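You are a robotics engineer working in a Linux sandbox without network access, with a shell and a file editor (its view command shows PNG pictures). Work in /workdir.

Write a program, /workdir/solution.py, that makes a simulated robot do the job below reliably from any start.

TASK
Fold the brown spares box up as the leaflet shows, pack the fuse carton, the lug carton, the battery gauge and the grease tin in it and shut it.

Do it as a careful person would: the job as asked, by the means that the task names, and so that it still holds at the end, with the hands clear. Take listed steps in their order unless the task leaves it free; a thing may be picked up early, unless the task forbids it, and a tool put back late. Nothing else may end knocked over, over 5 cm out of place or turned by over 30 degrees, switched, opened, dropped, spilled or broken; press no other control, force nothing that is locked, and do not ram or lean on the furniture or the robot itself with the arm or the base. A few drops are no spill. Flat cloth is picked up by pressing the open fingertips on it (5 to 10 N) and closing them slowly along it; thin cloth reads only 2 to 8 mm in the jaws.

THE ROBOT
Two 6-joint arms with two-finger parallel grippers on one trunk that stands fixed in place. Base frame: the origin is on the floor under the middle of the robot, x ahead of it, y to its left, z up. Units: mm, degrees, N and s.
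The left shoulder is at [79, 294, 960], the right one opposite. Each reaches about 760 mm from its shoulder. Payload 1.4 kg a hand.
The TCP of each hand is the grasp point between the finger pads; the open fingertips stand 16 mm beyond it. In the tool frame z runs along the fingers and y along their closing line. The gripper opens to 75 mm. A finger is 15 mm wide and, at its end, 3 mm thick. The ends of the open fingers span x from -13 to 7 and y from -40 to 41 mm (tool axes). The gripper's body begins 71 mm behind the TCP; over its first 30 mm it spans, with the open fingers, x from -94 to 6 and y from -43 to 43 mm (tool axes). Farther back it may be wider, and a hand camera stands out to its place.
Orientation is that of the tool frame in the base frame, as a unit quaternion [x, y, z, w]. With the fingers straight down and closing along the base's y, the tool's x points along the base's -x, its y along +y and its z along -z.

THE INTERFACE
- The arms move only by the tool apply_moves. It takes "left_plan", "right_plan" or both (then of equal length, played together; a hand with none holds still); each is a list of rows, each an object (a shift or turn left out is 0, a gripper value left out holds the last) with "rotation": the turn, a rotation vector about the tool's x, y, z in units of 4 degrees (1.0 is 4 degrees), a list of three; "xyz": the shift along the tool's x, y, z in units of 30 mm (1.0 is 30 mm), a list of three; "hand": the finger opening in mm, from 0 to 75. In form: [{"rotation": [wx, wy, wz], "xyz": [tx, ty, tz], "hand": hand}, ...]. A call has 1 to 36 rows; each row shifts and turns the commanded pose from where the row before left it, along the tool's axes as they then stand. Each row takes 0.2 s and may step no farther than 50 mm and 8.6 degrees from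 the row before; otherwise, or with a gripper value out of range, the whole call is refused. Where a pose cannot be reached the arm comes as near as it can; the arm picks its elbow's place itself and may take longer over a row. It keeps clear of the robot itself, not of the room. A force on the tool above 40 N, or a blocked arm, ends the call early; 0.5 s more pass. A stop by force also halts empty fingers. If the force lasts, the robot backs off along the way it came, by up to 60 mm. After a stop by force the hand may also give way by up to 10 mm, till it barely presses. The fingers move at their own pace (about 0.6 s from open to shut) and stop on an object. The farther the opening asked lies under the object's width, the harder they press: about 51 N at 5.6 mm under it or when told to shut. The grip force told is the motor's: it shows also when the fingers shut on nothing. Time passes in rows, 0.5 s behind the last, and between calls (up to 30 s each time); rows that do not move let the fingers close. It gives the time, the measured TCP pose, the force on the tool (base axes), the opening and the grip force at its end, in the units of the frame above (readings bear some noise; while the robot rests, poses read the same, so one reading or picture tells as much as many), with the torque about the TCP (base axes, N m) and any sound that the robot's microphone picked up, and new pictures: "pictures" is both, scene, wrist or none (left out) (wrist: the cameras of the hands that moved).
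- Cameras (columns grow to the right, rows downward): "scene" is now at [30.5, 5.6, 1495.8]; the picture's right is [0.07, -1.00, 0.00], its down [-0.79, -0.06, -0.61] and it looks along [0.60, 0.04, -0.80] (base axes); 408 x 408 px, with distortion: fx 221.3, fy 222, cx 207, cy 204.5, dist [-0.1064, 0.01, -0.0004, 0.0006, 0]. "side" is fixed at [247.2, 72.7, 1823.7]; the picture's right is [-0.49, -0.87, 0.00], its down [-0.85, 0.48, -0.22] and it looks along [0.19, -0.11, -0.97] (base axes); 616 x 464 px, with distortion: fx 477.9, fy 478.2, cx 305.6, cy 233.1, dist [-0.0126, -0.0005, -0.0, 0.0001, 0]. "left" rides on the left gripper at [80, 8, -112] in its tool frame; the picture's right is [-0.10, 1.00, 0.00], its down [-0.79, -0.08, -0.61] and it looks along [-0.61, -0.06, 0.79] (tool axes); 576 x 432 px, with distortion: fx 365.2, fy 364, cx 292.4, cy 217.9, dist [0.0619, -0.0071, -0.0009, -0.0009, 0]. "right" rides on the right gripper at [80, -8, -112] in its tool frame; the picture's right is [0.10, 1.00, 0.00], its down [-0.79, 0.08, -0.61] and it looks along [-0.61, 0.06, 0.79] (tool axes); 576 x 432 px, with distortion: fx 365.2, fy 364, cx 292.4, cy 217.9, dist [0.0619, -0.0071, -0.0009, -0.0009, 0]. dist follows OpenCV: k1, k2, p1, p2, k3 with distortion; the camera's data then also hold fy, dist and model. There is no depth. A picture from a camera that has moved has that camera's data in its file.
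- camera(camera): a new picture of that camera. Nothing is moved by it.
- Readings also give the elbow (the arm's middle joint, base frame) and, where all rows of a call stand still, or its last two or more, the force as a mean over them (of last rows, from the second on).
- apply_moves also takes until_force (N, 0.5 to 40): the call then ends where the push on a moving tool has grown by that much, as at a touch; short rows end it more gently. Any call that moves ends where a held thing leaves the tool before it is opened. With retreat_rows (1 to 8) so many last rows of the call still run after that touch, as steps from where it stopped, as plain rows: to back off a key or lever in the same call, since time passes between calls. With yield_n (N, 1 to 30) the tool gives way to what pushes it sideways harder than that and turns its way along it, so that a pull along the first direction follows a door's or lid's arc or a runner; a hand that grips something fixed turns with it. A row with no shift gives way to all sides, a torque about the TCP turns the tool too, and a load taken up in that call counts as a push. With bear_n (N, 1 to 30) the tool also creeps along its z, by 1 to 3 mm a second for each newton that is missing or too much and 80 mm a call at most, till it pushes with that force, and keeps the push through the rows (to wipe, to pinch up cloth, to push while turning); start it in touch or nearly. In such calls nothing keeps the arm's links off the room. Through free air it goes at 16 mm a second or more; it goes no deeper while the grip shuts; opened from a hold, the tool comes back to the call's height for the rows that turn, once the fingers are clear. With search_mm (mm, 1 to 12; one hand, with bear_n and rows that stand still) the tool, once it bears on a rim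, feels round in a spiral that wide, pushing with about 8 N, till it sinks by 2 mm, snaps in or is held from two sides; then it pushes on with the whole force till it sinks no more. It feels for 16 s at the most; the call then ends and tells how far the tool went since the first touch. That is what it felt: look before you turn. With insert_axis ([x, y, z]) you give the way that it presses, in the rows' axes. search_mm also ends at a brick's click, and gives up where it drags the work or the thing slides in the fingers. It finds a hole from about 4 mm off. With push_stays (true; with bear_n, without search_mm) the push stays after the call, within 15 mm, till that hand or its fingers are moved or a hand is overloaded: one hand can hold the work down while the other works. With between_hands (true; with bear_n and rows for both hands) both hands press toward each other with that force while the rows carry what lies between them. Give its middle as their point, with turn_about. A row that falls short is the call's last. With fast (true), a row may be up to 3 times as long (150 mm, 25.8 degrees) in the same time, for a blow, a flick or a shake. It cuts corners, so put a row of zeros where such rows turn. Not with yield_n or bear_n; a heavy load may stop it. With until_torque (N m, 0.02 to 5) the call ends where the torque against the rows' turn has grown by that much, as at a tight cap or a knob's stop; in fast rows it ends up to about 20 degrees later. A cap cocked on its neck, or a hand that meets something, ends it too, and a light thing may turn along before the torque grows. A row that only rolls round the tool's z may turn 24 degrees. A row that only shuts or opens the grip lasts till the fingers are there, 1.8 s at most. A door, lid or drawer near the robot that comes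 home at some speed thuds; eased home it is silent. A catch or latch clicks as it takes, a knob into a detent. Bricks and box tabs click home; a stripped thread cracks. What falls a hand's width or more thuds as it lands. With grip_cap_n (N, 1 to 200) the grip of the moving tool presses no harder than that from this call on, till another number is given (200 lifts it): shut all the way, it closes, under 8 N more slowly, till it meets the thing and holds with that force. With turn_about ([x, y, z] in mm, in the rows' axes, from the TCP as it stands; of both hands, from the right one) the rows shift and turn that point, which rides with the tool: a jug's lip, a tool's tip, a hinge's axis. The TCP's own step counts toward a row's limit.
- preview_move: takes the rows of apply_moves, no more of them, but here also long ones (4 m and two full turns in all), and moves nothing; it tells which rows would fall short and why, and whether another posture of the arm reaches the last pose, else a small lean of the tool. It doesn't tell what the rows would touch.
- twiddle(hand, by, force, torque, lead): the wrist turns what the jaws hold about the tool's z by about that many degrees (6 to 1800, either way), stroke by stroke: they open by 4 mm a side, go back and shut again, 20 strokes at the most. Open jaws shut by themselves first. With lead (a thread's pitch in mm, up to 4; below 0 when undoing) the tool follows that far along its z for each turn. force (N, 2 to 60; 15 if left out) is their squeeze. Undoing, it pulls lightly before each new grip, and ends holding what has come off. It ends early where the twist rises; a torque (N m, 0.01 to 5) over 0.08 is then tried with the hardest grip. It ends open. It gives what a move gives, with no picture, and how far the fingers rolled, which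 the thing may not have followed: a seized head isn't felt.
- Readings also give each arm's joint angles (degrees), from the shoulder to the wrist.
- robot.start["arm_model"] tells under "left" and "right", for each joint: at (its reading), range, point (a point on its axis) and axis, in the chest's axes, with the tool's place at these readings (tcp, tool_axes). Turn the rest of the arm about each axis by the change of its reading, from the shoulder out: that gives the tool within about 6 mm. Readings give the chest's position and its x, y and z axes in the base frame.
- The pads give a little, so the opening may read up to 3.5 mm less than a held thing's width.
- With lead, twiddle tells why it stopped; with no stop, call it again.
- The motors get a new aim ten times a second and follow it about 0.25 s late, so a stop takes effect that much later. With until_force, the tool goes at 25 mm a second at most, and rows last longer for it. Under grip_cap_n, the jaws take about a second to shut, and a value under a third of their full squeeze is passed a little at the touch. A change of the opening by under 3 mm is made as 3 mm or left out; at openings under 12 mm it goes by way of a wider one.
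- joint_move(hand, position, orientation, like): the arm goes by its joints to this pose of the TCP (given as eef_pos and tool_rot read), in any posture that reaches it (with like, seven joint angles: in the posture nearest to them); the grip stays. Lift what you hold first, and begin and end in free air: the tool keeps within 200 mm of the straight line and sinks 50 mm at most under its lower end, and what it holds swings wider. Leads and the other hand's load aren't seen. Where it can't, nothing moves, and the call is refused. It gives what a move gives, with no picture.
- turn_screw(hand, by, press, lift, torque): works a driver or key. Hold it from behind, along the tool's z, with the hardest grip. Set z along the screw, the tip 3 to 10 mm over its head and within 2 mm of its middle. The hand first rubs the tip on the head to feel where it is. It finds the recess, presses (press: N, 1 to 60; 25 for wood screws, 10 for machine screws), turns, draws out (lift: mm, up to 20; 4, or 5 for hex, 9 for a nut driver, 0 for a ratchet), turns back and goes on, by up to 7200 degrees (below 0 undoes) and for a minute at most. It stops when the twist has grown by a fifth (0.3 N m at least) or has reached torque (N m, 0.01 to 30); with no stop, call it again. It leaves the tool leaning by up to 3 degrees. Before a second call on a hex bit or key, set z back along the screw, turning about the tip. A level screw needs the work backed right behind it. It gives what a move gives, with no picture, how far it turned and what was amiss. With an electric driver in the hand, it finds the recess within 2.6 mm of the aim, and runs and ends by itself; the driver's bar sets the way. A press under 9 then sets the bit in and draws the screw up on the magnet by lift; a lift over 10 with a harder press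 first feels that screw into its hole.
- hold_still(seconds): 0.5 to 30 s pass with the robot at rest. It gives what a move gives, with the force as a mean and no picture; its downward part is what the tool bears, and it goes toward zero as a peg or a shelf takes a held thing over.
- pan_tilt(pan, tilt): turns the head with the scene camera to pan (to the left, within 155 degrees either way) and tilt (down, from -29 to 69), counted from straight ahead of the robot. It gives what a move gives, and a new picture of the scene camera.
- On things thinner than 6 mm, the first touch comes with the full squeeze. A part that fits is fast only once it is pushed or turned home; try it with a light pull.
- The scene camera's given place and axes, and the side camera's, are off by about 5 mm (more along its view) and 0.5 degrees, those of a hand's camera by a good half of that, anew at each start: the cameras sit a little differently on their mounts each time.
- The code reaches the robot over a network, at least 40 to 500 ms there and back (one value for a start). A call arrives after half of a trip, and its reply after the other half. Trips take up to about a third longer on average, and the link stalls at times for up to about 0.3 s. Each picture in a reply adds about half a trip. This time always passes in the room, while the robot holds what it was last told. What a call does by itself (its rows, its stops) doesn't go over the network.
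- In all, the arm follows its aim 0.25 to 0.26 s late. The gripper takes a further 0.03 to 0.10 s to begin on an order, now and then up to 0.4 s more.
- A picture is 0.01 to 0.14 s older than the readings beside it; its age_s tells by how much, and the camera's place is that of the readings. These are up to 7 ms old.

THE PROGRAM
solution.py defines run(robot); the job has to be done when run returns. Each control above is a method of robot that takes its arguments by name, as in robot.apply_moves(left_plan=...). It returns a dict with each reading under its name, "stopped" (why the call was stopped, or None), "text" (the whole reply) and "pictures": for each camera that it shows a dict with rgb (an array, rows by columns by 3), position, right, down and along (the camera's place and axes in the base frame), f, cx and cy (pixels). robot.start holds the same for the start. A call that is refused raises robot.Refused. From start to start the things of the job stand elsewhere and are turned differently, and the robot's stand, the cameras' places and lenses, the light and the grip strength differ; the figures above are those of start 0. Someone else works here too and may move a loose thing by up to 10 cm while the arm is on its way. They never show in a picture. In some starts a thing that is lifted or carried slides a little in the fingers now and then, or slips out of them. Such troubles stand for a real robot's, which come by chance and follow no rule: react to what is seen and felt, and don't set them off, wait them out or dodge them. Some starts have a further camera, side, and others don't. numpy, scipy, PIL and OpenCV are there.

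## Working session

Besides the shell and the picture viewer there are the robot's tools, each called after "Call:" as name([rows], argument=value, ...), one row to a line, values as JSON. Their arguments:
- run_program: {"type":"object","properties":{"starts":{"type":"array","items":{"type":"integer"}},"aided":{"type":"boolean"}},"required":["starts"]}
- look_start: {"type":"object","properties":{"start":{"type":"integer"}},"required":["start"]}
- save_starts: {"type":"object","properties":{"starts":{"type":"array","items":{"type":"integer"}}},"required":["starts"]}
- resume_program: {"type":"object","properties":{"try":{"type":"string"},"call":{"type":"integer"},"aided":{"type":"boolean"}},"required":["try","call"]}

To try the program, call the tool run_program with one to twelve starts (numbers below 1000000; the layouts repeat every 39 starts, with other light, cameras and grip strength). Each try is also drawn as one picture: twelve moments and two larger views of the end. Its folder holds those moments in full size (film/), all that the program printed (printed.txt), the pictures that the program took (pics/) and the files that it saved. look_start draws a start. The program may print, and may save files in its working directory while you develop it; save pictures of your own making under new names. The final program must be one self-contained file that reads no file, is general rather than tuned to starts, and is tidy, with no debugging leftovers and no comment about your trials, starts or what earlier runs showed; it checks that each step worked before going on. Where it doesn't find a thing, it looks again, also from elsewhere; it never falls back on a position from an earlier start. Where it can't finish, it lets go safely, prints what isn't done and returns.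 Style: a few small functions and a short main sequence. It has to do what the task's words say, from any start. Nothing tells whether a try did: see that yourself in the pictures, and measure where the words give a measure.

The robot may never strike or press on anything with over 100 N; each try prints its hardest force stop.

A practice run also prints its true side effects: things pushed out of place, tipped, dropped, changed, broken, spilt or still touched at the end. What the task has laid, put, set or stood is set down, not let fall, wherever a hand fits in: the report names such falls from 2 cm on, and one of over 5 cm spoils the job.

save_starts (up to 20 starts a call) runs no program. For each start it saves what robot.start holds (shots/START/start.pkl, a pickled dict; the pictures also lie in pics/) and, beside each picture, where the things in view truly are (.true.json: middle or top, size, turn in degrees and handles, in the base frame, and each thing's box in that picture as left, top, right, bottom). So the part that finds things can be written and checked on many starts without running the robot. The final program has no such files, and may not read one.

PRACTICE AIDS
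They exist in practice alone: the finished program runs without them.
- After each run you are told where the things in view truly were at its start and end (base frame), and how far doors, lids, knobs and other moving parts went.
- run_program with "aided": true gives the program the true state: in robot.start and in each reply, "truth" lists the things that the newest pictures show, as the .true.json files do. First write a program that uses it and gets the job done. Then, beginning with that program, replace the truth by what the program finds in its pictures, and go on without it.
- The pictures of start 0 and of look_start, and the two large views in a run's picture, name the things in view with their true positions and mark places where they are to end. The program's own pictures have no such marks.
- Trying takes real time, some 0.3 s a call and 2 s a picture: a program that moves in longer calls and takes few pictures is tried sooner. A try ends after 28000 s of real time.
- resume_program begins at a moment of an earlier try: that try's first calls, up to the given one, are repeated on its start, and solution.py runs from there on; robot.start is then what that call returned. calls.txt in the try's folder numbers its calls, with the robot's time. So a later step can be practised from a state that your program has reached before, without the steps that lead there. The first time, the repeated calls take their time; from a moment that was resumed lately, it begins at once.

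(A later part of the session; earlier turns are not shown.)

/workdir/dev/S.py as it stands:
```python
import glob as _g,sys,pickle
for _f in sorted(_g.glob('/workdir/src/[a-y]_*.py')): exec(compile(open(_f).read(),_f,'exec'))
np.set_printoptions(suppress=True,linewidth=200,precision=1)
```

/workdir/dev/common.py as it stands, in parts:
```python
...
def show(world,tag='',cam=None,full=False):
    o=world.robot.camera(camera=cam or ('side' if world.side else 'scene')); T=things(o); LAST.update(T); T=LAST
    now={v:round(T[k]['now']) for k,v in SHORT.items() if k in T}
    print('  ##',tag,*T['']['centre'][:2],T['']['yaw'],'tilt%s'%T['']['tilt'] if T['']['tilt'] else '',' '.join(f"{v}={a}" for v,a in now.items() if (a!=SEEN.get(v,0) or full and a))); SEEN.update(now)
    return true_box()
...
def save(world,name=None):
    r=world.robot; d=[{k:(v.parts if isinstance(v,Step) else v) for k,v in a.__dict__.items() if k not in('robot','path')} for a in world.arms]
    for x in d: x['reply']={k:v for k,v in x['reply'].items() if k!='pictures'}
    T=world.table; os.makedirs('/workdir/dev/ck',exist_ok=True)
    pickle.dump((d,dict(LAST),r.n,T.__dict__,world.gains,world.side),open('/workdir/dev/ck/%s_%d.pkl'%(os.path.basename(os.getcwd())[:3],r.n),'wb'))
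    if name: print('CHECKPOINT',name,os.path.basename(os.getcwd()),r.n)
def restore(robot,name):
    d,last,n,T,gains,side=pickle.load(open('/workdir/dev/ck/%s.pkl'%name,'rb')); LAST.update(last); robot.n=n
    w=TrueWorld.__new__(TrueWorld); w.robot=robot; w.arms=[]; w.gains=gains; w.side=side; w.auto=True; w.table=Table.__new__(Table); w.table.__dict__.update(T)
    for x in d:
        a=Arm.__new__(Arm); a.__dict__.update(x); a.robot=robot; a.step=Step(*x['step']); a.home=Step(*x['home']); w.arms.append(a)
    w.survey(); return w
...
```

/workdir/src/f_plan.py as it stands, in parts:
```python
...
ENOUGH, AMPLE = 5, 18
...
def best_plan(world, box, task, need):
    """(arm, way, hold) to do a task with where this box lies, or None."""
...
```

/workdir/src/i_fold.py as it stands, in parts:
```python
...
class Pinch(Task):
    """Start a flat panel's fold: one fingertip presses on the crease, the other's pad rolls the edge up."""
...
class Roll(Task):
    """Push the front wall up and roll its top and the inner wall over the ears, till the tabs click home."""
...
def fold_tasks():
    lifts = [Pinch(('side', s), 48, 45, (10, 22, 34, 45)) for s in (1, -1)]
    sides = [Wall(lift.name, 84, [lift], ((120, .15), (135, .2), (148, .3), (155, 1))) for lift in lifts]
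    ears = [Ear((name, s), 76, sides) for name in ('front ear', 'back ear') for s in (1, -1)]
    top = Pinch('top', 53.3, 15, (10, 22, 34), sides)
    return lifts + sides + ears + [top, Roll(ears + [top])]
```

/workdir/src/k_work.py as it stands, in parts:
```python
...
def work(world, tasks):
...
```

```bash
cd /workdir && cat dev/common.py dev/t14.py dev/t15.py dev/build.py dev/p; cat src/d_see.py src/e_find.py
```

```text
import pickle,os,time
np.set_printoptions(suppress=True,linewidth=200,precision=1)
SHORT={'inner wall':'iw','wall top':'wt','front wall':'fw','right front ear':'rfe','left front ear':'lfe','right back ear':'rbe','left back ear':'lbe','right side':'rs','left side':'ls','back wall':'bw','lid':'lid','lid flap':'flap','right lid wing':'rw','left lid wing':'lw'}
KEY={'iw':'inner','wt':'top','fw':'front','rfe':('front ear',1),'lfe':('front ear',-1),'rbe':('back ear',1),'lbe':('back ear',-1),'rs':('side',1),'ls':('side',-1),'bw':'back','lid':'lid','flap':'flap','rw':('wing',1),'lw':('wing',-1)}
ITEM_NAMES=('fuse carton','lug carton','battery gauge','grease tin')
def things(o):
    t=o.get('truth'); t=t if isinstance(t,list) else t['things']
    return {x['name'].replace('brown spares box','').strip():x for x in t}
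LAST={}; SEEN={}
class Spot:
    def __init__(s,x,y,yaw): s.x,s.y,s.yaw=x,y,yaw
def true_box():
    T=LAST; return Box(*T['']['centre'][:2],T['']['yaw'],{KEY[v]:T[k]['now'] for k,v in SHORT.items() if k in T})
def show(world,tag='',cam=None,full=False):
    o=world.robot.camera(camera=cam or ('side' if world.side else 'scene')); T=things(o); LAST.update(T); T=LAST
    now={v:round(T[k]['now']) for k,v in SHORT.items() if k in T}
    print('  ##',tag,*T['']['centre'][:2],T['']['yaw'],'tilt%s'%T['']['tilt'] if T['']['tilt'] else '',' '.join(f"{v}={a}" for v,a in now.items() if (a!=SEEN.get(v,0) or full and a))); SEEN.update(now)
    return true_box()
def extra(o,n=150):
    return ' | '.join(l for l in o['text'].split('\n') if not l.startswith(('time','left_','right_','chest','head','left joints','right joints','stops so far')))[:n]
def say(arm,box,tag=''):
    s=arm.pose(); print(tag,arm.side[0],'tip',(s.tip()-box.t)@box.R,'err',(s.tip()-arm.step.tip())@box.R,turn_of(s.R@arm.step.R.T)@box.R,'w %.1f'%arm.width,'g%.0f'%arm.reply[arm.side+'_gripper_force'],extra(arm.reply),end='')
def note(world,task,plan):
    if task=='drag': print('DRAG',vec(*world.box.place),'->',*plan)
    else:
        a,way,h=plan; print('DO',task,a.side,way,'' if h is None else ((h.tip()-world.box.t)@world.box.R,h.R[:,2]@world.box.R))
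    print('   call',world.robot.n,'t %.0f'%max(a.reply['time'] for a in world.arms),'cpu %.0f'%time.process_time())
    if getattr(world,'auto',None): save(world)
class TrueWorld(World):
    def look(s,arm,*names):
        s.box=show(s,'look',arm.side if not s.side else None); return s.box
    def survey(s):
        s.box=show(s,'survey','scene'); s.items={n:Spot(*LAST[n]['centre'][:2],LAST[n]['yaw']) for n in ITEM_NAMES if n in LAST}; return s.box
def go_home(world):
    for a in world.arms:
        qa,qb=a.angles(a.step),a.angles(a.home); a.path=[Step(*chain(a.root,qa+(qb-qa)*t)[:2],75) for t in np.linspace(0,1,9)[1:]]
    play({a:a.path for a in world.arms},32)
def setup(robot,fresh=False):
    w=TrueWorld(robot); w.side='side' in robot.start['pictures']; w.auto=True; go_home(w)
    pic=shoot(robot,'scene'); w.gains=white_balance(pic); w.table=Table(View(pic,w.gains)); w.survey(); print('table',w.table.edge,w.table.foot,w.table.score)
    f='/workdir/dev/cal/%s.pkl'%os.getcwd().split('start')[-1]
    for a in w.arms: a.gains=white_balance(shoot(robot,a.side))
    if fresh or not os.path.exists(f):
        for a in w.arms:
            sightings,m=calibrate(w,a); E=[]
            for v,R,t,W in sightings:
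                Q,p=v.modelled(); Qm,tm=v.mounted(); tip=(TIP-tm)@Qm
                E.append(np.r_[p+Q@tip-(t+R@tip),turn_of(Q@R.T)])
            print(a.side,len(sightings),'%.2f'%m,'off',a.offset,'mount',a.mount,a.root-ROOTS[a.side],'res',np.median(np.abs(E),0)*1.5)
        pickle.dump([(a.offset,a.flex,a.mount,a.droop,a.root) for a in w.arms],open(f,'wb'))
    for a,k in zip(w.arms,pickle.load(open(f,'rb'))): a.offset,a.flex,a.mount,a.droop,a.root=k; a.step=a.pose(); a.go(a.home)
    return w
class Counted:
    def __init__(s,r): s.r=r; s.n=0; s.bad=0; s.start=r.start; s.Refused=r.Refused
    def __getattr__(s,k):
        f=getattr(s.r,k)
        def g(**kw):
            s.n+=1; o=f(**kw)
            if o.get('stopped') or (k!='preview_move' and 'out of reach' in o.get('text','')) or 'leant' in o.get('text',''): print('   !!',s.n,o.get('stopped'),extra(o,200)); s.bad+=1; assert s.bad<4
            return o
        return g
def save(world,name=None):
    r=world.robot; d=[{k:(v.parts if isinstance(v,Step) else v) for k,v in a.__dict__.items() if k not in('robot','path')} for a in world.arms]
    for x in d: x['reply']={k:v for k,v in x['reply'].items() if k!='pictures'}
    T=world.table; os.makedirs('/workdir/dev/ck',exist_ok=True)
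    pickle.dump((d,dict(LAST),r.n,T.__dict__,world.gains,world.side),open('/workdir/dev/ck/%s_%d.pkl'%(os.path.basename(os.getcwd())[:3],r.n),'wb'))
    if name: print('CHECKPOINT',name,os.path.basename(os.getcwd()),r.n)
def restore(robot,name):
    d,last,n,T,gains,side=pickle.load(open('/workdir/dev/ck/%s.pkl'%name,'rb')); LAST.update(last); robot.n=n
    w=TrueWorld.__new__(TrueWorld); w.robot=robot; w.arms=[]; w.gains=gains; w.side=side; w.auto=True; w.table=Table.__new__(Table); w.table.__dict__.update(T)
    for x in d:
        a=Arm.__new__(Arm); a.__dict__.update(x); a.robot=robot; a.step=Step(*x['step']); a.home=Step(*x['home']); w.arms.append(a)
    w.survey(); return w
def run(robot):
    try: trial(Counted(robot))
    except Exception:
        import traceback; traceback.print_exc(file=__import__('sys').stdout)
    print('\n'*2500)
def trial(robot):
    w=setup(robot); tasks=fold_tasks()
    def once(world,P,f=advance):
        if isinstance(P[0],Roll) and getattr(w,'rolled',0): raise SystemError
        w.rolled=isinstance(P[0],Roll) and best_plan(w,w.box,P[0],ENOUGH) is not None; f(world,P)
    globals()['advance']=once
    work(w,tasks); show(w,'end',full=True); save(w,'folded')
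def lpinch(w,P,arm,way,fi=12,fo=4,cap=14,rolls=(10,22,34,45),pics=True,bias=0,ins=4,M=.2,N=15):
    box=w.box; point,axis,out=crease_line(box,P.name,way[0]); opening=P.width*cosd(box.angles[P.name])+9; level=-np.degrees(np.arcsin(3/opening)); log=[]
    at=lambda *a,**k:P.step(box,way,*a,**k); inset=lambda:np.clip((point-arm.pose().tip(-way[1]))@out,-5,12)
    def st(tag,pic=pics):
        p=arm.pose(); i,o=p.tip(-way[1])-point,p.tip(way[1])-point; s='%s in(%.1f %.1f) out(%.1f %.1f) w%.1f g%.0f'%(tag,i@out,i[2]+1.5,o@out,o[2]+1.5,arm.width,arm.reply[arm.side+'_gripper_force'])
        if pic: LAST.update(things(w.robot.camera(camera=arm.side))); b=true_box(); s+=' box %.0f a%.0f'%((b.t-box.t)@out,b.angles[P.name])
        print('    ',s)
    print(way,fi,fo,cap,bias)
    arm.go(at(level,opening,ins,30),at(level,opening,ins,6),pace=15); st('above',0)
    arm.go(at(level,opening,ins),at(level,opening,ins,inner=8,outer=7),pace=4); st('touch')
    level+=turn_of(arm.pose().R@arm.step.R.T)@axis+bias; d,lift=inset(),(arm.pose().tip(-way[1])-arm.step.tip(-way[1]))[2]
    arm.go(at(level,opening,d,lift,fi,fo),pace=4); st('press',0)
    arm.grip=cap; arm.go(at(level,opening-9,d-3,lift,fi,fo),pace=3); arm.wait(); st('shut')
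    for roll in rolls:
        d=inset(); arm.go(at(roll,arm.width,d,lift,N,moment=M),pace=6); st('r%d'%roll,pics and roll<30)
        if arm.width<35: break
    arm.go(at(10,arm.width,d,inner=4),pace=12); arm.grip=0; arm.go(arm.step.but(3*EZ,min(75,opening+8))); arm.go(P.hover(box,way),pace=20)
    return w.look(arm)
def trial(robot):
    w=restore(robot,'043_107'); P=fold_tasks()[0]; arm=w.arms[0]; way=(-30,-1,-12)
    travel(w,arm,P.hover(w.box,way)); w.look(arm)
    for i in range(3): lpinch(w,P,arm,way)
import glob,sys
parts=[open(f).read().strip('\n') for f in sorted(glob.glob('/workdir/src/[a-y]_*.py'))]
parts+=[open(f).read().strip('\n') for f in (['/workdir/dev/common.py',sys.argv[1]] if len(sys.argv)>1 else ['/workdir/src/z_main.py'])]
open('/workdir/solution.py','w').write('\n\n\n'.join(parts)+'\n')
#!/bin/bash
grep -v '^$' $(ls -d /workdir/runs/* | tail -1)/printed.txt | cut -c1-${1:-170}
# ---------------------------------------------------------------- pictures

SEEN_TIP = vec(5.7, 2, 16)


def sample(image, uv):
    """The image at these pixel places; not a number outside it."""
    flat = uv.astype(np.float32).reshape(-1, uv.shape[-2], 2)
    parts = [cv2.remap(image, u[..., 0], u[..., 1], cv2.INTER_LINEAR, borderMode=cv2.BORDER_CONSTANT,
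                       borderValue=(np.nan,) * 4) for u in np.array_split(flat, len(flat) // 30000 + 1)]
    return np.concatenate(parts).reshape(uv.shape[:-1] + image.shape[2:])


def shoot(robot, camera):
    return robot.camera(camera=camera)['pictures'][camera]


class View:
    """A picture with its lens and its camera's pose (R, t) in the base frame."""

    def __init__(self, picture, gains=1):
        self.f = vec(picture['f'], picture.get('fy', picture['f']))
        self.c = vec(picture['cx'], picture['cy'])
        self.dist = vec(*picture.get('dist', [0] * 5))
        u, _, v = np.linalg.svd(np.array([picture['right'], picture['down'], picture['along']], float).T)
        self.R, self.t = u @ v, vec(*picture['position'])
        self.rgb = cv2.GaussianBlur((picture['rgb'] * gains).astype(np.float32), (0, 0), .7)
        self.brown = (self.rgb[..., 0] - self.rgb[..., 2]) / (self.rgb.sum(2) + 30)

    def lens(self, Y):
        z = np.maximum(Y[..., 2], 1)
        x, y = Y[..., 0] / z, Y[..., 1] / z
        r2 = np.minimum(x * x + y * y, 2.5)
        k1, k2, p1, p2, k3 = self.dist
        g = 1 + r2 * (k1 + r2 * (k2 + r2 * k3))
        return np.stack([x * g + 2 * p1 * x * y + p2 * (r2 + 2 * x * x),
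                         y * g + p1 * (r2 + 2 * y * y) + 2 * p2 * x * y], -1) * self.f + self.c

    def pixels(self, X):
        return self.lens((X - self.t) @ self.R)

    def rays(self, uv):
        K = np.array([[self.f[0], 0, self.c[0]], [0, self.f[1], self.c[1]], [0, 0, 1]])
        n = cv2.undistortPointsIter(np.array(uv, float).reshape(-1, 1, 2), K, self.dist, None, None, (3, 30, 1e-9))
        return np.c_[n[:, 0], np.ones(len(n))] @ self.R.T

    def on_level(self, uv, z):
        rays = self.rays(uv)
        return self.t + rays * ((z - self.t[2]) / rays[:, 2:])

    def hide(self, balls):
        """Blank out what these balls cover."""
        depth, mask = (balls[:, :3] - self.t) @ self.R[:, 2], np.zeros(self.brown.shape, np.uint8)
        for (u, v), r, z in zip(self.pixels(balls[:, :3]), balls[:, 3], depth):
            if z > 40:
                cv2.circle(mask, (int(u), int(v)), int((1.2 * r + 10) * self.f[0] / z), 1, -1)
        self.rgb[mask > 0] = self.brown[mask > 0] = np.nan


class HandView(View):
    """A new picture of an arm's own camera, with the fingers masked."""

    def __init__(self, arm):
        super().__init__(shoot(arm.robot, arm.side), arm.gains)
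        R = self.R @ arm.camera[0].T
        self.q = joints(ROOTS[arm.side], self.t - R @ arm.camera[1], R)
        self.arm, self.torque, self.slack, self.width = arm, arm.torque, arm.slack, arm.width
        self.place()
        R, t = self.mounted()
        hand = np.zeros(self.brown.shape, np.uint8)
        finger = np.array([(8, -2, 18), (8, 5, 18), (-12, -2, 18), (-12, 5, 18), (8, -2, -70), (8, 30, -70),
                           (-90, -2, -70), (-90, 15, -70)]) + vec(0, self.width / 2, 0)
        for part in (finger, finger * vec(1, -1, 1), np.array(list(itertools.product((8, -94), (-70, 70), (-66, -90))))):
            cv2.fillConvexPoly(hand, cv2.convexHull(self.lens((part - t) @ R).astype(np.int32)), 1)
        self.brown[cv2.dilate(hand, np.ones((9, 9), np.uint8)) > 0] = np.nan

    def mounted(self):
        return turned(self.arm.mount[3:]) @ self.arm.camera[0], self.arm.camera[1] + self.arm.mount[:3]

    def modelled(self):
        p, R = chain(self.arm.root, self.q + self.arm.joint_error(self.q, self.torque, self.slack))[:2]
        Q, t = self.mounted()
        return R @ Q, p + R @ t

    def place(self):
        self.R, self.t = self.modelled()

    def tip_pixels(self):
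        R, t = self.mounted()
        tip = SEEN_TIP + vec(0, self.width / 2, 0)
        return self.lens((np.array([tip, tip * vec(1, -1, 1)]) - t) @ R)


def rough_match(view, box, span=30, turn=8, step=3):
    """Shift and turn a view over the table until the flat blank's outline fits; gives the score."""
    xs, ys = np.arange(-220, 220, 1.5), np.arange(-260, 390, 1.5)
    grid = box.t + np.stack([*np.meshgrid(xs, ys), np.full((len(ys), len(xs)), 2.)], -1) @ box.R.T
    top = sample(view.brown, view.pixels(grid))
    top[(grid - view.t) @ view.R[:, 2] < 20] = np.nan
    top = cv2.GaussianBlur(np.nan_to_num(np.clip(top / .06, -1, 1)).astype(np.float32), (0, 0), 1)
    P, out, eye = EDGE_AT[EDGE_PANEL > 0][::2, :2], EDGE_OUT[EDGE_PANEL > 0][::2, :2], (view.t - box.t) @ box.R
    d = np.arange(-span, span + .1, step)
    shifts, tried = np.stack(np.meshgrid(d, d), -1).reshape(-1, 1, 2), []
    for a in np.arange(-turn, turn + .1, 1.5):
        Q = turned(a * EZ)[:2, :2]
        inner, outer = (sample(top, ((P + k * out - eye[:2]) @ Q.T + eye[:2] + shifts - (xs[0], ys[0])) / 1.5)
                        for k in (-3, 3))
        score = np.nansum(np.minimum(inner, -outer).clip(-.5, 1) - .5 * (-inner).clip(0, 1), 1)
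        score -= .03 * np.hypot(*shifts[:, 0].T) + .1 * abs(a)
        tried.append((score.max(), a, *shifts[score.argmax(), 0]))
    score, a, dx, dy = max(tried)
    view.R, view.t = turned(-a * EZ) @ view.R, view.t - turned(-a * EZ) @ box.way(dx, dy)
    return score


def outline_matches(view, box, reach):
    """Which points of the card's cut edges show, on which face, at which pixels, and the normals there."""
    P, out, normal = box.edges()
    eye = view.t - P
    face = -HALF * np.sign((eye * normal).sum(1) * (eye * out).sum(1))[:, None]
    P = P + normal * face
    uv = view.pixels(P)
    n = unit((view.pixels(P + .5 * np.cross(out, normal)) - uv)[:, ::-1] * (1, -1))
    n *= np.sign(((view.pixels(P + .5 * out) - uv) * n).sum(1))[:, None]
    s = np.arange(-reach - 3, reach + 3.1)
    line = sample(view.brown, uv[:, None] + s[None, :, None] * n[:, None])
    inner, outer, s = (line[:, :-6] + line[:, 1:-5]) / 2, (line[:, 6:] + line[:, 5:-1]) / 2, s[3:-3]
    drop = np.nan_to_num(np.where((inner > .04) & (outer < .02), line[:, 2:-4] - line[:, 4:-2], 0))
    k, i = (drop * (1 - .3 * (s / reach) ** 2)).argmax(1), np.arange(len(P))
    good = (drop[i, k] > .04) & (k > 0) & (k < len(s) - 1) & (-eye @ view.R[:, 2] > 30)
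    k = k.clip(1, len(s) - 2)
    a, b, c = drop[i, k - 1], drop[i, k], drop[i, k + 1]
    off = s[k] + np.clip((a - c) / (2 * (a - 2 * b + c) - 1e-9), -1, 1)
    return good, face[good], (uv + off[:, None] * n)[good], n[good]


def fine_match(view, box, loose=(15, 5), reaches=(14, 10, 6, 4, 3, 3)):
    """Move a view until the card's outline fits; gives the number of fitting points and the fit's information."""
    R0, t0, prior = view.R, view.t, np.diag(np.repeat(vec(*loose), 3) ** -2)
    for reach in reaches:
        good, face, seen, n = outline_matches(view, box, reach)
        P, _, normal = box.edges()
        P = P[good] + normal[good] * face

        def misfit(x):
            return ((view.lens((P - view.t - x[:3]) @ (turned(x[3:]) @ view.R)) - seen) * n).sum(1)
        for _ in range(3):
            r = misfit(np.zeros(6))
            J = np.array([(misfit(e / 100) - r) * 100 for e in np.eye(6)]).T
            w = .25 / (1 + (4 * r / reach) ** 2)
            H = J.T @ (J * w[:, None]) + prior
            x = -np.linalg.solve(H, J.T @ (w * r) + prior @ np.r_[view.t - t0, turn_of(view.R @ R0.T)])
            view.R, view.t = turned(x[3:]) @ view.R, view.t + x[:3]
    return (abs(r) < 1.2).sum(), H


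def fingertips(views):
    """Where the two open fingers end in a hand's pictures, or None."""
    image, found = np.percentile([v.rgb.max(2) for v in views], 70, axis=0).astype(np.float32), []
    for u, v in views[0].tip_pixels().astype(int) - 30:
        patch = cv2.resize(image[v:v + 60, u:u + 60], None, fx=4, fy=4, interpolation=cv2.INTER_CUBIC)
        dark = patch < (np.percentile(patch, 2) + np.median(patch[:40])) / 2
        _, labels = cv2.connectedComponents(dark.astype(np.uint8))
        low = labels[-1][labels[-1] > 0]
        ys, xs = np.nonzero(labels == np.bincount(low).argmax()) if len(low) else ([0], [0])
        end = xs[ys < min(ys) + 12] if min(ys) > 4 else [0]
        if not 8 < np.ptp(end) < 44:
            return None
        found.append((u + (end.mean() + .5) / 4 - .5, v + ys.min() / 4 - .5))
    return np.array(found)


def fit_box(views, box, loose=(5, 5, 2), creases=(), reaches=(14, 10, 6, 4, 3, 3)):
    """The box that best fits the views, starting from a guess; creases lists (name, spread) left free."""
    spread = np.r_[loose, [s for _, s in creases], np.tile(np.repeat((1.2, .3), 3), len(views))]
    count, poses = 3 + len(creases), [(v.R, v.t) for v in views]

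    def state(x):
        x = x * spread
        for v, (R, t), d in zip(views, poses, x[count:].reshape(-1, 6)):
            pivot = t + 150 * R[:, 2]
            v.R, v.t = turned(d[3:]) @ R, pivot + turned(d[3:]) @ (t - pivot) + d[:3]
        angles = {name: box.angles.get(name, 0) + d for (name, _), d in zip(creases, x[3:])}
        return Box(box.x + x[0], box.y + x[1], box.yaw + x[2], {**box.angles, **angles})

    def misfit(x):
        P, _, normal = state(x).edges()
        return np.concatenate([((v.pixels(P[good] + normal[good] * face) - seen) * n).sum(1)
                               for v, (good, face, seen, n) in zip(views, matches)])
    x = np.zeros(len(spread))
    for reach in reaches:
        guess = state(x)
        matches = [outline_matches(v, guess, reach) for v in views]
        r = misfit(x)
        J = np.array([(misfit(x + e / 100) - r) * 100 for e in np.eye(len(x))]).T
        for _ in range(3):
            w = .25 / (1 + (4 * r / reach) ** 2)
            H = J.T @ (J * w[:, None]) + np.eye(len(x))
            x = x - np.linalg.solve(H, J.T @ (w * r) + x)
            r = misfit(x)
    found = state(x)
    found.support, found.doubt = (abs(r) < 1.2).sum(), (np.sqrt(np.diag(np.linalg.inv(H))) * spread)[:count]
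    return found
# ---------------------------------------------------------------- finding things in the head camera's picture

CELL = 4
GRID = np.stack(np.meshgrid(np.arange(0, 1100, CELL), np.arange(-800, 800, CELL), [TABLE], indexing='ij'), -1)[:, :, 0]


def white_balance(picture):
    """The gains that give the table its usual blue in a camera's picture."""
    view = View(picture)
    seen = sample(view.rgb, view.pixels(GRID[90:160, 70:330])).reshape(-1, 3) + 1
    tint = seen[:, 0] / seen[:, 2]
    return vec(72, 90, 111) / np.median(seen[tint <= np.nanpercentile(tint, 50)], axis=0)


class Table:
    """The table's near edge and the leaflet that stands on it."""

    def __init__(self, view):
        blue = np.nan_to_num(sample(view.brown, view.pixels(GRID[:, 75:-75])) / -.08).clip(0, 1).mean(1)
        self.edge = GRID[2 + np.argmax(blue[4:150] - blue[:146]), 0, 0] + 10
        pale, along, found = np.log(view.rgb.min(2) + 5), np.arange(-400, 600, 10), []
        xs = self.edge + np.arange(270, 560, CELL)
        for angle in np.arange(-21, 21.1, 1.5):
            R = turned(angle * EZ)
            line = xs[:, None, None] * EX + along[:, None] * R[:, 1] + TABLE * EZ
            (p0, b0), (p1, b1), (_, b2) = ([sample(image, view.pixels(line + d * R[:, 0])) for image in (pale, view.brown)]
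                                           for d in (-8, 10, 25))
            foot = np.nan_to_num(least((p1 - p0) / .7, 1.5 - abs(b1) / .07, 1.5 - abs(b2) / .07), nan=.2).clip(0, 1)
            score = cv2.blur(foot, (41, 1))
            i, j = np.unravel_index(score.argmax(), score.shape)
            found.append((score[i, j], angle, *line[i, j]))
        self.score, angle, *foot = max(found)
        self.foot, self.R = np.array(foot), turned(angle * EZ)

    def leaflet_gap(self, balls):
        behind, along, up = np.moveaxis((balls[..., :3] - self.foot) @ self.R, -1, 0)
        return (-least(behind - .35 * up, 225 - abs(along), 290 - up) - balls[..., 3]).min(-1)

    def before_leaflet(self, points):
        """Which points of the table's top no part of the leaflet covers in the picture."""
        behind, along, _ = np.moveaxis((points - self.foot) @ self.R, -1, 0)
        return (points[..., 0] > self.edge) & (points[..., 0] < self.edge + 660) & (
            (behind < 0) | (abs(along) > 225 + .45 * behind))


def locate(view, table, guess, turns):
    """The box's rough place: where its outline, turned by one of these angles, best covers the brown."""
    brown = np.nan_to_num(sample(view.brown, view.pixels(GRID)) / .06 - .5).clip(-1, 1)
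    brown = np.where(table.before_leaflet(GRID), brown, np.minimum(brown, 0)).astype(np.float32)
    brown, half, found = np.pad(brown, 90), 90, []
    for turn in turns:
        box, shape = guess.moved(guess.x, guess.y, guess.yaw + turn), np.zeros((2 * half + 1,) * 2, np.uint8)
        for name in PANELS:
            ray = box.outline(name) - view.t
            seen = view.t + ray * (TABLE - view.t[2]) / ray[:, 2:] - box.t
            cv2.fillConvexPoly(shape, (seen[:, 1::-1] / CELL + half).round().astype(np.int32), 1)
        pattern = 2 * shape.astype(np.float32) - cv2.dilate(shape, np.ones((9, 9), np.uint8))
        score = cv2.matchTemplate(brown, pattern, cv2.TM_CCORR) / abs(pattern).sum()
        i, j = np.unravel_index(score.argmax(), score.shape)
        found.append((score[i, j], *GRID[i, j, :2], box.yaw))
    score, *place = max(found)
    return guess.moved(*place), score
```

```bash
cd /workdir && ls runs | tail -8; dev/p 200 | sed 's/np.float64//g; s/array//g' | head -60; grep -n "def pinch" -A32 old/*common* 2>/dev/null | head -90; ls old
```

```text
037_start1
038_start1
039_start1
040_start1
041_start1
042_start0
043_start0
044_start0
  ## survey 434.0 96.0 -164.0  lfe=-32 lbe=-33 ls=86
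  ## look 434.0 96.0 -164.0  
(-30, -1, -12) 12 4 14 0
     above in(1.2 7.9) out(61.5 5.3) w57.3 g0
     touch in(-0.1 7.1) out(59.9 4.2) w57.1 g0 box 0 a0
     press in(0.4 6.8) out(60.3 4.2) w56.9 g0
     shut in(7.7 6.4) out(50.6 4.4) w40.0 g10 box 4 a0
     r10 in(15.2 6.4) out(28.9 8.7) w10.9 g0 box 9 a0
  ## look 431.0 96.0 -164.0  
(-30, -1, -12) 12 4 14 0
     above in(-0.7 8.1) out(59.1 5.2) w56.9 g0
     touch in(-1.4 7.5) out(58.2 4.4) w56.7 g0 box 0 a0
     press in(-1.1 7.3) out(58.5 4.3) w56.6 g0
     shut in(9.4 6.8) out(50.9 4.9) w38.6 g9 box 4 a0
     r10 in(19.1 6.7) out(22.0 7.2) w0.0 g40 box 10 a0
  ## look 427.0 96.0 -163.0  rbe=1
(-30, -1, -12) 12 4 14 0
     above in(-1.8 9.5) out(58.6 6.5) w57.5 g0
     touch in(-2.1 7.5) out(57.7 4.7) w56.9 g0 box 0 a0
     press in(-1.8 7.4) out(58.0 4.6) w56.9 g0
     shut in(7.9 6.8) out(51.4 5.0) w40.6 g11 box 4 a0
     r10 in(12.3 6.8) out(38.4 11.2) w23.4 g0 box 7 a0
  ## look 418.0 94.0 -163.0  
56:def pinch_frame(u,cam,tilt,roll):
57-    R=turned(tilt*cross(EZ,cam))@frame(-EZ,cam)
58-    R=turned(roll*cross(u,EZ))@R
59-    return R,int(np.sign(R[:,1]@u))
60-def holder(arm,points,others,opening=0):
61-    best=None
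62-    for k,pt in enumerate(points):
63-        for az in range(0,360,30):
64-            for tl in (0,15,30,45):
65-                if tl==0 and az: continue
66-                z=turned(az*EZ)@vec(sind(tl),0,-cosd(tl))
67-                for c in range(0,360,30):
68-                    R=frame(z,turned(c*EZ)@EX); s=with_tip(pt,R,opening)
69-                    if opening and abs(R[2,1])>.05: continue
70-                    m=arm.margin(s)
71-                    if m<10: continue
72-                    B=arm.balls(s); hi=B[2*len(FINGER):]
73-                    if (hi[:,2]-hi[:,3]).min()<765 or trunk_gap(B)<30: continue
74-                    g=min(gap(B,o) for o in others); sc=min(g,40)+min(m,25)*.5-tl*.3-k*3
75-                    if best is None or sc>best[0]: best=(sc,s,m,az,tl,c,k,g)
76-    print('hold',best[0],best[2:]); return best[1]
77-
78-def hinge_pose(H,u,c,tilt):
79-    def S(roll,w,d=1.5,lift=0,fi=0,fo=0,fx=0):
80-        R,g=pinch_frame(u,c*cross(EZ,u),tilt,roll); s=with_tip(H-d*u+(lift+3*abs(sind(tilt)))*EZ,R,w,-g)
81-        s.pushes=[(s.tip(-g),-fi*EZ),(s.tip(g),-fo*EZ-fx*u)]; return s
82-    return S
83-def pick_pinch(arms,H,u,rolls,tilts=range(-30,46,5),w=50):
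84-    def sc(a,c,t):
85-        S=hinge_pose(H,u,c,t); st=[S(r,w if r<50 else 3) for r in rolls]
86-        return min(20,*(a.margin(s) for s in st),*(trunk_gap(a.balls(s))-15 for s in st))-abs(t)*.3
87-    best=max((sc(a,c,t),i,c,t) for i,a in enumerate(arms) for c in (1,-1) for t in tilts)
88-    print('pinch',best); return arms[best[1]],best[2],best[3]
--
401:def pinch_up(robot,arms,box,name,Hbs,U,W,K,stop,rolls=(10,22,34,45),skip=()):
402-    obst=[(card_balls(box,[name,*skip]),-4)]
403-    a,k,c,t=pick_pinch(arms,[box.at(*h,3) for h in Hbs],box.way(*U),((-4,65),(rolls[-1],45)),(0,-12,12),obst); Hb=Hbs[k]
404-    mk=lambda b:hinge_pose(b.at(*Hb,3),b.way(*U),c,t); S=mk(box); hover(a,S(-3,75,d=14,lift=60))
405-    M=lambda phi:K
406-    for n in range(6):
407-        box=show(robot,'',a.side); S=mk(box); u=box.way(*U); rest=box.angles[name]; ax=cross(u,EZ)
408-        if rest>stop: break
409-        w0=W*cosd(rest)+9; r0=-np.degrees(np.arcsin(3/w0))
410-        a.go(S(r0,w0,d=4,lift=30),S(r0,w0,d=4,lift=6),pace=15); a.go(S(r0,w0,d=4),S(r0,w0,d=4,fi=8,fo=7),pace=4)
411-        p=a.pose(); g=a.step.g; e=turn_of(p.R@a.step.R.T)@ax; d=(box.at(*Hb)-p.tip(-g))@u; dz=p.tip(-g)[2]-a.step.tip(-g)[2]; r0+=e
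412-        log=['e%.1f d%.1f dz%.1f'%(e,d,dz)]
413-        a.go(S(r0,w0,d=d,lift=dz,fi=12,fo=4),pace=4); log.append('e%.1f'%(turn_of(a.pose().R@a.step.R.T)@ax))
414-        a.grip=14; a.go(S(r0,w0-9,d=d-3,lift=dz,fi=12,fo=4),pace=3); a.wait(); log.append('e%.1f'%(turn_of(a.pose().R@a.step.R.T)@ax))
415-        for roll in rolls:
416-            d=np.clip((box.at(*Hb)-a.pose().tip(-g))@u,-5,12)
417-            log.append('d%.1f w%.1f g%.0f'%(d,a.width,a.reply[a.side+'_gripper_force']))
418-            a.go(S(roll,a.width,d=d,lift=dz,fi=15,M=M(roll+8+rest)*.8),pace=6); log.append('| %d:%.0f'%(roll,truth_angle(robot,a,name)))
419-            if a.width<20: break
420-        print('  ',*log,'w%.1f'%a.width)
421-        a.go(S(min(roll,10),a.width,d=d,fi=4),pace=12); a.grip=0; a.go(a.step.but(3*EZ,opening=min(75,w0+8),pushes=[])); a.go(S(-3,75,d=14,lift=60),pace=20)
422-    park(a); return show(robot,'end')
423-ROLL=[(-118,4,25,0,0,0),(-97,6,25,0,1,0),(-85,25,25,0,2.5,.5),(-65,45,25,0,3,.5),(-43,62,22,20,3.2,0),(-16,76,15,40,3,0),(10,78,10,45,2.7,-.5),(27,70,10,48,1.2,-5),(34,58,8,48,0,-7.5),(34,46,5,42,0,-8),(30,35,3,35,-1,-8),(22,26,0,24,0,-4),(10,22,0,10,0,0)]
424-def roll_front(robot,arms,box):
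425-    def path(box,c,tilt,x):
426-        out=[]
427-        for y,z,lean,w,fy,fz in ROLL:
428-            R,g=pinch_frame(box.way(0,-1),c*box.way(1,0),tilt,-lean); out.append(with_tip(box.at(x,y-76.5,z),R,w,-g,force=box.way(0,fy,fz)))
429-        return out
430-    a,h,k,p,R=plan_two(arms,box,[(abs(t)*.15+abs(x)*.1,(c,t,x),path(box,c,t,x)[::2]) for c in (1,-1) for t in (0,15,-15) for x in (0,-25,25)],lambda k:[(x,y) for y in (45,100,160) for x in (0,50,-50)],-15*EZ)
431-    hold(h,box,p,R,15); box=show(robot,'held'); P=path(box,*k); hover(a,P[0].but(50*EZ)); a.go(P[0].but(5*EZ)); a.go(P[0],pace=4)
432-    for i,s in enumerate(P[1:]):
433-        a.go(s,pace=6); say(a,box,'t%d'%(i+1)); show(robot)
common4.py
src4
```

```bash
cd /workdir && ls dev/ck | tr '\n' ' '; grep -v '^$' runs/043_start0/printed.txt | sed 's/np.float64//g; s/array//g' | cut -c1-150 | awk '/DO|DRAG|call/ || /rs=|ls=/' | head -120; cat dev/o1.py
```

```text
042_108.pkl 042_134.pkl 042_147.pkl 042_156.pkl 042_207.pkl 042_216.pkl 042_226.pkl 042_239.pkl 042_259.pkl 042_276.pkl 042_289.pkl 042_302.pkl 042_319.pkl 042_338.pkl 042_347.pkl 042_59.pkl 043_107.pkl 043_152.pkl 043_196.pkl 043_240.pkl 043_284.pkl 043_295.pkl 043_338.pkl 043_349.pkl 043_392.pkl 043_403.pkl 043_450.pkl 043_497.pkl 043_536.pkl 043_547.pkl 043_558.pkl 043_569.pkl 043_57.pkl 043_580.pkl 043_594.pkl 043_613.pkl 043_632.pkl 043_683.pkl 043_7.pkl 043_728.pkl 043_771.pkl 043_814.pkl 043_83.pkl 043_857.pkl 043_876.pkl 043_96.pkl DO lifting the left side left (-30, 1, 12) 
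   call 7 t 8 cpu 1
  ## look 412.0 64.0 -168.0  ls=1
  ## look 410.0 63.0 -167.0  ls=4
  ## look 410.0 63.0 -167.0  ls=19
DO lifting the left side left (-30, 1, 12) 
   call 57 t 111 cpu 1
  ## look 411.0 63.0 -167.0  ls=35
  ## look 404.0 59.0 -167.0  ls=53
DO folding the left side left (([-117.5,  -30. ]), 15, -1) 
   call 83 t 170 cpu 1
  ## look 412.0 53.0 -165.0  lfe=-32 lbe=-33 ls=91
DRAG [ 412.   53. -165.] -> [ 440.  100. -165.] []
   call 96 t 227 cpu 4
  ## look 434.0 96.0 -164.0  ls=86
DO lifting the right side left (-30, -1, -12) 
   call 107 t 259 cpu 4
DO lifting the right side left (0, -1, -12) 
   call 152 t 343 cpu 4
DO lifting the right side left (-30, -1, -12) 
   call 196 t 423 cpu 5
DO lifting the right side left (-30, -1, -12) 
   call 240 t 503 cpu 5
DRAG [ 416.   91. -163.] -> [ 440.  150. -163.] []
   call 284 t 586 cpu 8
  ## look 435.0 145.0 -162.0  ls=85
DO lifting the right side left (-30, -1, -12) 
   call 295 t 616 cpu 8
DRAG [ 411.  140. -161.] -> [ 440.  100. -161.] []
   call 338 t 694 cpu 11
  ## look 434.0 97.0 -160.0  ls=86
DO lifting the right side left (-30, -1, -12) 
   call 349 t 725 cpu 11
DRAG [ 408.   90. -158.] -> [ 440.  100. -158.] []
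   call 392 t 804 cpu 14
DO lifting the right side left (-30, -1, -12) 
   call 403 t 836 cpu 15
DO lifting the right side left (0, -1, -12) 
   call 450 t 925 cpu 15
  ## look 466.0 102.0 -161.0  rs=4
DO lifting the right side left (30, -1, -12) 
   call 497 t 1015 cpu 15
  ## look 464.0 102.0 -160.0  rfe=0 rs=17
  ## look 463.0 103.0 -160.0  rs=33
  ## look 471.0 107.0 -160.0  rs=51
DRAG [ 471.  107. -160.] -> [ 460.  100. -205.] []
   call 536 t 1096 cpu 20
DRAG [470.  95. 156.] -> [440. 100. 156.] []
   call 547 t 1126 cpu 24
DRAG [458.  97. 157.] -> [440. 100. 157.] []
   call 558 t 1156 cpu 28
DRAG [451.  98. 158.] -> [420. 150. 158.] []
   call 569 t 1187 cpu 31
DO folding the right side right (([117.5,  30. ]), 30, -1) 
   call 580 t 1217 cpu 31
  ## look 431.0 150.0 158.0  rfe=-29 rbe=-29 rs=90
DO folding the right front ear left (([ 122., -112.]), (90.0), (-1.0)) (([-60., 170.,   3.]), ([ 0.,  0., -1.]))
   call 594 t 1280 cpu 32
DO folding the right back ear left (([122.5, 116.1]), (-105.0), (1.0)) (([-60., 240.,   3.]), ([ 0.,  0., -1.]))
   call 613 t 1352 cpu 32
  ## look 436.0 149.0 157.0  rbe=87 rs=89 bw=-1 lid=1
DO lifting the top left (-30, 1, 0) 
   call 632 t 1426 cpu 32
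DO lifting the top left (0, 1, 0) 
   call 683 t 1528 cpu 32
DO lifting the top left (0, 1, 0) 
   call 728 t 1608 cpu 33
DO lifting the top left (0, 1, 0) 
   call 771 t 1687 cpu 33
DO lifting the top left (0, 1, 0) 
   call 814 t 1763 cpu 33
DO folding the left back ear right (([-122.5,  107.9]), (75.0), (1.0)) (([  60., -100.,    3.]), ([-0.2,  0.1, -1. ]))
   call 857 t 1843 cpu 33
DO lifting the top left (0, 1, 0) 
   call 876 t 1914 cpu 33
Traceback (most recent call last):
# offline dry run of the planner on the saved layouts
exec(open('S.py').read()); import u,time
exec(open('common.py').read())
class Rb:
    def __init__(s,st): s.start=st
def make(s):
    st=u.start(s); w=World(Rb(st)); pic=st['pictures']['scene']; v=View(pic,white_balance(pic))
    for a in w.arms:
        B=a.balls(a.pose()); B[-6:,3]=55; v.hide(B); a.step=a.home
    w.table=Table(v); tr=u.truth(s); tb=tr['brown spares box']; w.box=Box(*tb['centre'][:2],tb['yaw'])
    w.items={n:Spot(*tr[n]['centre'][:2],tr[n]['yaw']) for n in ITEM_NAMES if n in tr}; return w
def effect(t,way):
    if isinstance(t,Pinch): return {t.name:t.goal+5}
    if isinstance(t,Wall):
        return {t.name:89,**({(e,t.name[1]):-30 for e in('front ear','back ear')} if t.name[0]=='side' else {})}
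    if isinstance(t,Ear): return {t.name:84}
    if isinstance(t,Roll): return dict(front=90,top=90,inner=90)
    return t.effect
def dry(s,tasks):
    w=make(s); log=[]; t0=time.time(); rng=np.random.default_rng(s); nd=0
    try:
        for it in range(40):
            P=[t for t in tasks if not t.done(w.box)]
            if not P: break
            for t in P:
                plan=t.ready(w.box) and best_plan(w,w.box,t,ENOUGH)
                if plan:
                    log.append((type(t).__name__[0] if not(isinstance(t,Ear) and plan[1][2]*t.s*t.f<0) else 'e')+plan[0].side[0]); w.box=w.box.bent(effect(t,plan[1])); break
            else:
                place,bl=best_place(w,P); nd+=1
                g=best_handle(w,slide_paths(w,place[None],31)[0])
                if g: path=g[-1]
                else: best_tow(w,(place-w.box.place)*(1,1,0)); path=[vec(*place[:2],w.box.yaw)]*31; log.append('T')
                log.append('[%d,%d,%d%s%s]'%(*path[-1],'' if len(path)==31 else '*',' '+'+'.join(b[:3] for b in bl) if bl else ''))
                for b in bl: del w.items[b]
                w.box=w.box.moved(*(path[-1]+rng.normal(size=3)*(3,3,1)))
    except Trouble as e: log.append('FAIL '+str(e)[:30])
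    print(s,'e%d'%w.table.edge,'%.0fs'%(time.time()-t0),'nd%d'%nd,' '.join(log),flush=True)
if __name__=='__main__':
    for s in map(int,sys.argv[1:]): dry(s,fold_tasks())
```

```bash
cd /workdir && for d in runs/010* runs/04[2-4]*; do echo $d; ls -l --time-style=full-iso $d | awk 'NR>1{print "   ",$7,$9}' | cut -c1-60 | head -8; tail -1 $d/calls.txt | cut -c1-100; done
```

```text
runs/010_start1
    00:00:00.000000000 calls.txt
    23:25:43.398704759 film
    00:00:00.000000000 film.png
    23:25:37.063591042 log.pkl
    23:25:35.770810167 pics
    23:25:37.063591042 printed.txt
    23:23:59.030336633 solution.py
87 195.3 s apply_moves
runs/010_start19
    00:00:00.000000000 calls.txt
    23:25:52.562705145 film
    00:00:00.000000000 film.png
    23:25:45.378704842 log.pkl
    23:25:44.032563866 pics
    23:25:45.382704843 printed.txt
    23:23:59.465232204 solution.py
99 225.3 s apply_moves
runs/010_start33
    00:00:00.000000000 calls.txt
    23:25:43.082704746 film
    00:00:00.000000000 film.png
    23:25:36.382704463 log.pkl
    23:25:34.857970624 pics
    23:25:36.382704463 printed.txt
    23:23:59.335491861 solution.py
99 198.7 s apply_moves
runs/042_start0
    00:00:00.000000000 calls.txt
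    02:29:05.783168821 film
    00:00:00.000000000 film.png
    02:28:40.272685720 pics
    02:28:46.880362536 printed.txt
    02:17:06.713620838 solution.py
349 1065.3 s apply_moves
runs/043_start0
    00:00:00.000000000 calls.txt
    02:59:11.363244977 film
    00:00:00.000000000 film.png
    02:58:33.721809103 pics
    02:58:35.934457786 printed.txt
    02:35:46.889006769 solution.py
919 1994.8 s apply_moves
runs/044_start0
    00:00:00.000000000 calls.txt
    03:03:59.203257118 film
    00:00:00.000000000 film.png
    03:03:51.841010320 pics
    03:03:51.847256808 printed.txt
    03:00:32.241538455 solution.py
149 316.3 s camera
```

```bash
cd /workdir
cat > dev/t16.py <<'EOF'
def trial(robot):
    w=restore(robot,'043_632'); tasks=[t for t in fold_tasks() if isinstance(t,Ear)]
    work(w,tasks); show(w,'end',full=True); save(w,'ears')
    P=Pinch('top',53.3,15,(34,)); P.ways=[x for x in P.ways if x[1][2]==0]
    print(best_plan(w,w.box,P,ENOUGH), best_plan(w,w.box,Roll([]),ENOUGH))
EOF
python3 dev/build.py dev/t16.py
```

```text
(no output)
```

Call:
resume_program(try="043_start0", call=632, aided=true)

```text
start 0: the program ran to its end; ended at 1609 s after 52 calls; force stops 0; side effects: none; picture: runs/045_start0/film.png
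truly, at the start (base frame, mm): brown spares box middle [416.0, 65.0, 741.0], turned -169.0 degrees; fuse carton middle [366.0, 419.0, 749.0], turned 59.0 degrees; brown spares box inside top [416.0, 64.0, 743.0], turned -169.0 degrees; lug carton middle [524.0, 359.0, 750.0], turned -31.0 degrees; battery gauge middle [457.0, -380.0, 750.0], turned 108.0 degrees; grease tin middle [522.0, -293.0, 749.0], turned 139.0 degrees; brown spares box inner wall middle [385.0, 217.0, 741.0], turned to 0.0 degrees (shut 90.0, open 0.0); brown spares box wall top middle [390.0, 191.0, 741.0], turned to -0.0 degrees (shut 90.0, open 0.0); brown spares box front wall middle [396.0, 164.0, 741.0], turned to -0.0 degrees (shut 90.0, open 0.0); brown spares box right front ear middle [277.0, 142.0, 741.0], turned to -0.0 degrees (shut 90.0, open 0.0); brown spares box right side middle [297.0, 42.0, 741.0], turned to 0.0 degrees (shut 90.0, open 0.0); brown spares box left front ear middle [514.0, 189.0, 741.0], turned to -0.0 degrees (shut 90.0, open 0.0); brown spares box left side middle [534.0, 89.0, 741.0], turned to 0.0 degrees (shut 90.0, open 0.0); brown spares box back wall middle [435.0, -33.0, 741.0], turned to -0.0 degrees (shut 90.0, open 0.0); brown spares box right back ear middle [317.0, -57.0, 741.0], turned to 0.0 degrees (shut 90.0, open 0.0); brown spares box left back ear middle [553.0, -9.0, 741.0], turned to 0.0 degrees (shut 90.0, open 0.0)
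truly, at the end (base frame, mm): brown spares box middle [340.0, 50.0, 742.0], turned 171.0 degrees; fuse carton middle [366.0, 419.0, 749.0], turned 59.0 degrees; brown spares box inside top [340.0, 48.0, 743.0], turned 171.0 degrees; lug carton middle [524.0, 359.0, 750.0], turned -31.0 degrees; battery gauge middle [457.0, -380.0, 750.0], turned 108.0 degrees; grease tin middle [522.0, -293.0, 749.0], turned 139.0 degrees; brown spares box lid flap middle [296.0, -234.0, 742.0], turned to 0.2 degrees (shut 90.0, open 0.0); brown spares box inner wall middle [364.0, 203.0, 742.0], turned to 0.0 degrees (shut 90.0, open 0.0); brown spares box wall top middle [360.0, 176.0, 742.0], turned to 0.7 degrees (shut 90.0, open 0.0); brown spares box right front ear middle [285.0, 136.0, 766.0], turned to 84.0 degrees (shut 90.0, open 0.0); brown spares box lid middle [310.0, -144.0, 742.0], turned to -0.0 degrees (shut 90.0, open 0.0); brown spares box front wall middle [356.0, 149.0, 742.0], turned to -0.0 degrees (shut 90.0, open 0.0); brown spares box right lid wing middle [200.0, -130.0, 742.0], turned to 0.2 degrees (shut 90.0, open 0.0); brown spares box left lid wing middle [418.0, -164.0, 742.0], turned to 0.3 degrees (shut 90.0, open 0.0)
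truly, parts that move: brown spares box inner wall turns from 90 (shut) to 0 (open) degrees: 0 at the start, 0 to 0.1 on the way, 0 at the end; brown spares box wall top turns from 90 (shut) to 0 (open) degrees: -0 at the start, -0 to 0.7 on the way, 0.7 at the end; brown spares box front wall turns from 90 (shut) to 0 (open) degrees: -0 at the start, -0.1 to 0.9 on the way, -0 at the end; brown spares box right front ear turns from 90 (shut) to 0 (open) degrees: -0 at the start, -53 to 153.5 on the way, 84 at the end; brown spares box right side turns from 90 (shut) to 0 (open) degrees: 0 at the start, 0 to 154.5 on the way, 88.7 at the end; brown spares box left front ear turns from 90 (shut) to 0 (open) degrees: -0 at the start, -32.4 to 154.6 on the way, 85.8 at the end; brown spares box left side turns from 90 (shut) to 0 (open) degrees: 0 at the start, 0 to 88.8 on the way, 87.6 at the end; brown spares box back wall turns from 90 (shut) to 0 (open) degrees: -0 at the start, -2.8 to 0.3 on the way, 0 at the end
```

```bash
cd /workdir && dev/p 200 | sed 's/np.float64//g; s/array//g' | head -60
```

```text
  ## survey 436.0 149.0 157.0  rfe=84 lfe=-31 rbe=87 lbe=-32 rs=89 ls=86 bw=-1 lid=1
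DRAG [436. 149. 157.] -> [340.  50. 172.] []
   call 633 t 1426 cpu 4
  ## look 436.0 149.0 157.0  
  ## look 341.0 51.0 172.0  ls=88 bw=0 lid=0
  ## survey 341.0 51.0 172.0  
DO folding the left front ear left (([-122.5, -107.9]), (-75.0), (-1.0)) (([ -0., 170.,   3.]), ([ 0.,  0., -1.]))
   call 645 t 1462 cpu 4
  ## look 341.0 50.0 172.0  
  ## look 341.0 51.0 171.0  lfe=86
DO folding the left back ear right (([-122.5,  107.9]), (75.0), (1.0)) (([  60., -100.,    3.]), ([-0. ,  0.3, -1. ]))
   call 664 t 1536 cpu 5
  ## look 341.0 51.0 171.0  wt=1
  ## look 340.0 50.0 171.0  lbe=86
  ## end 340.0 50.0 171.0  wt=1 rfe=84 lfe=86 rbe=87 lbe=86 rs=89 ls=88
CHECKPOINT ears 045_start0 684
(<<run_path>.Arm object at 0x7f5f53b88980>, (-30, 1, 0), None) (<<run_path>.Arm object at 0x7f5f53b88980>, (0, 1, 0), <<run_path>.Step object at 0x7f5f535eb350>)
```

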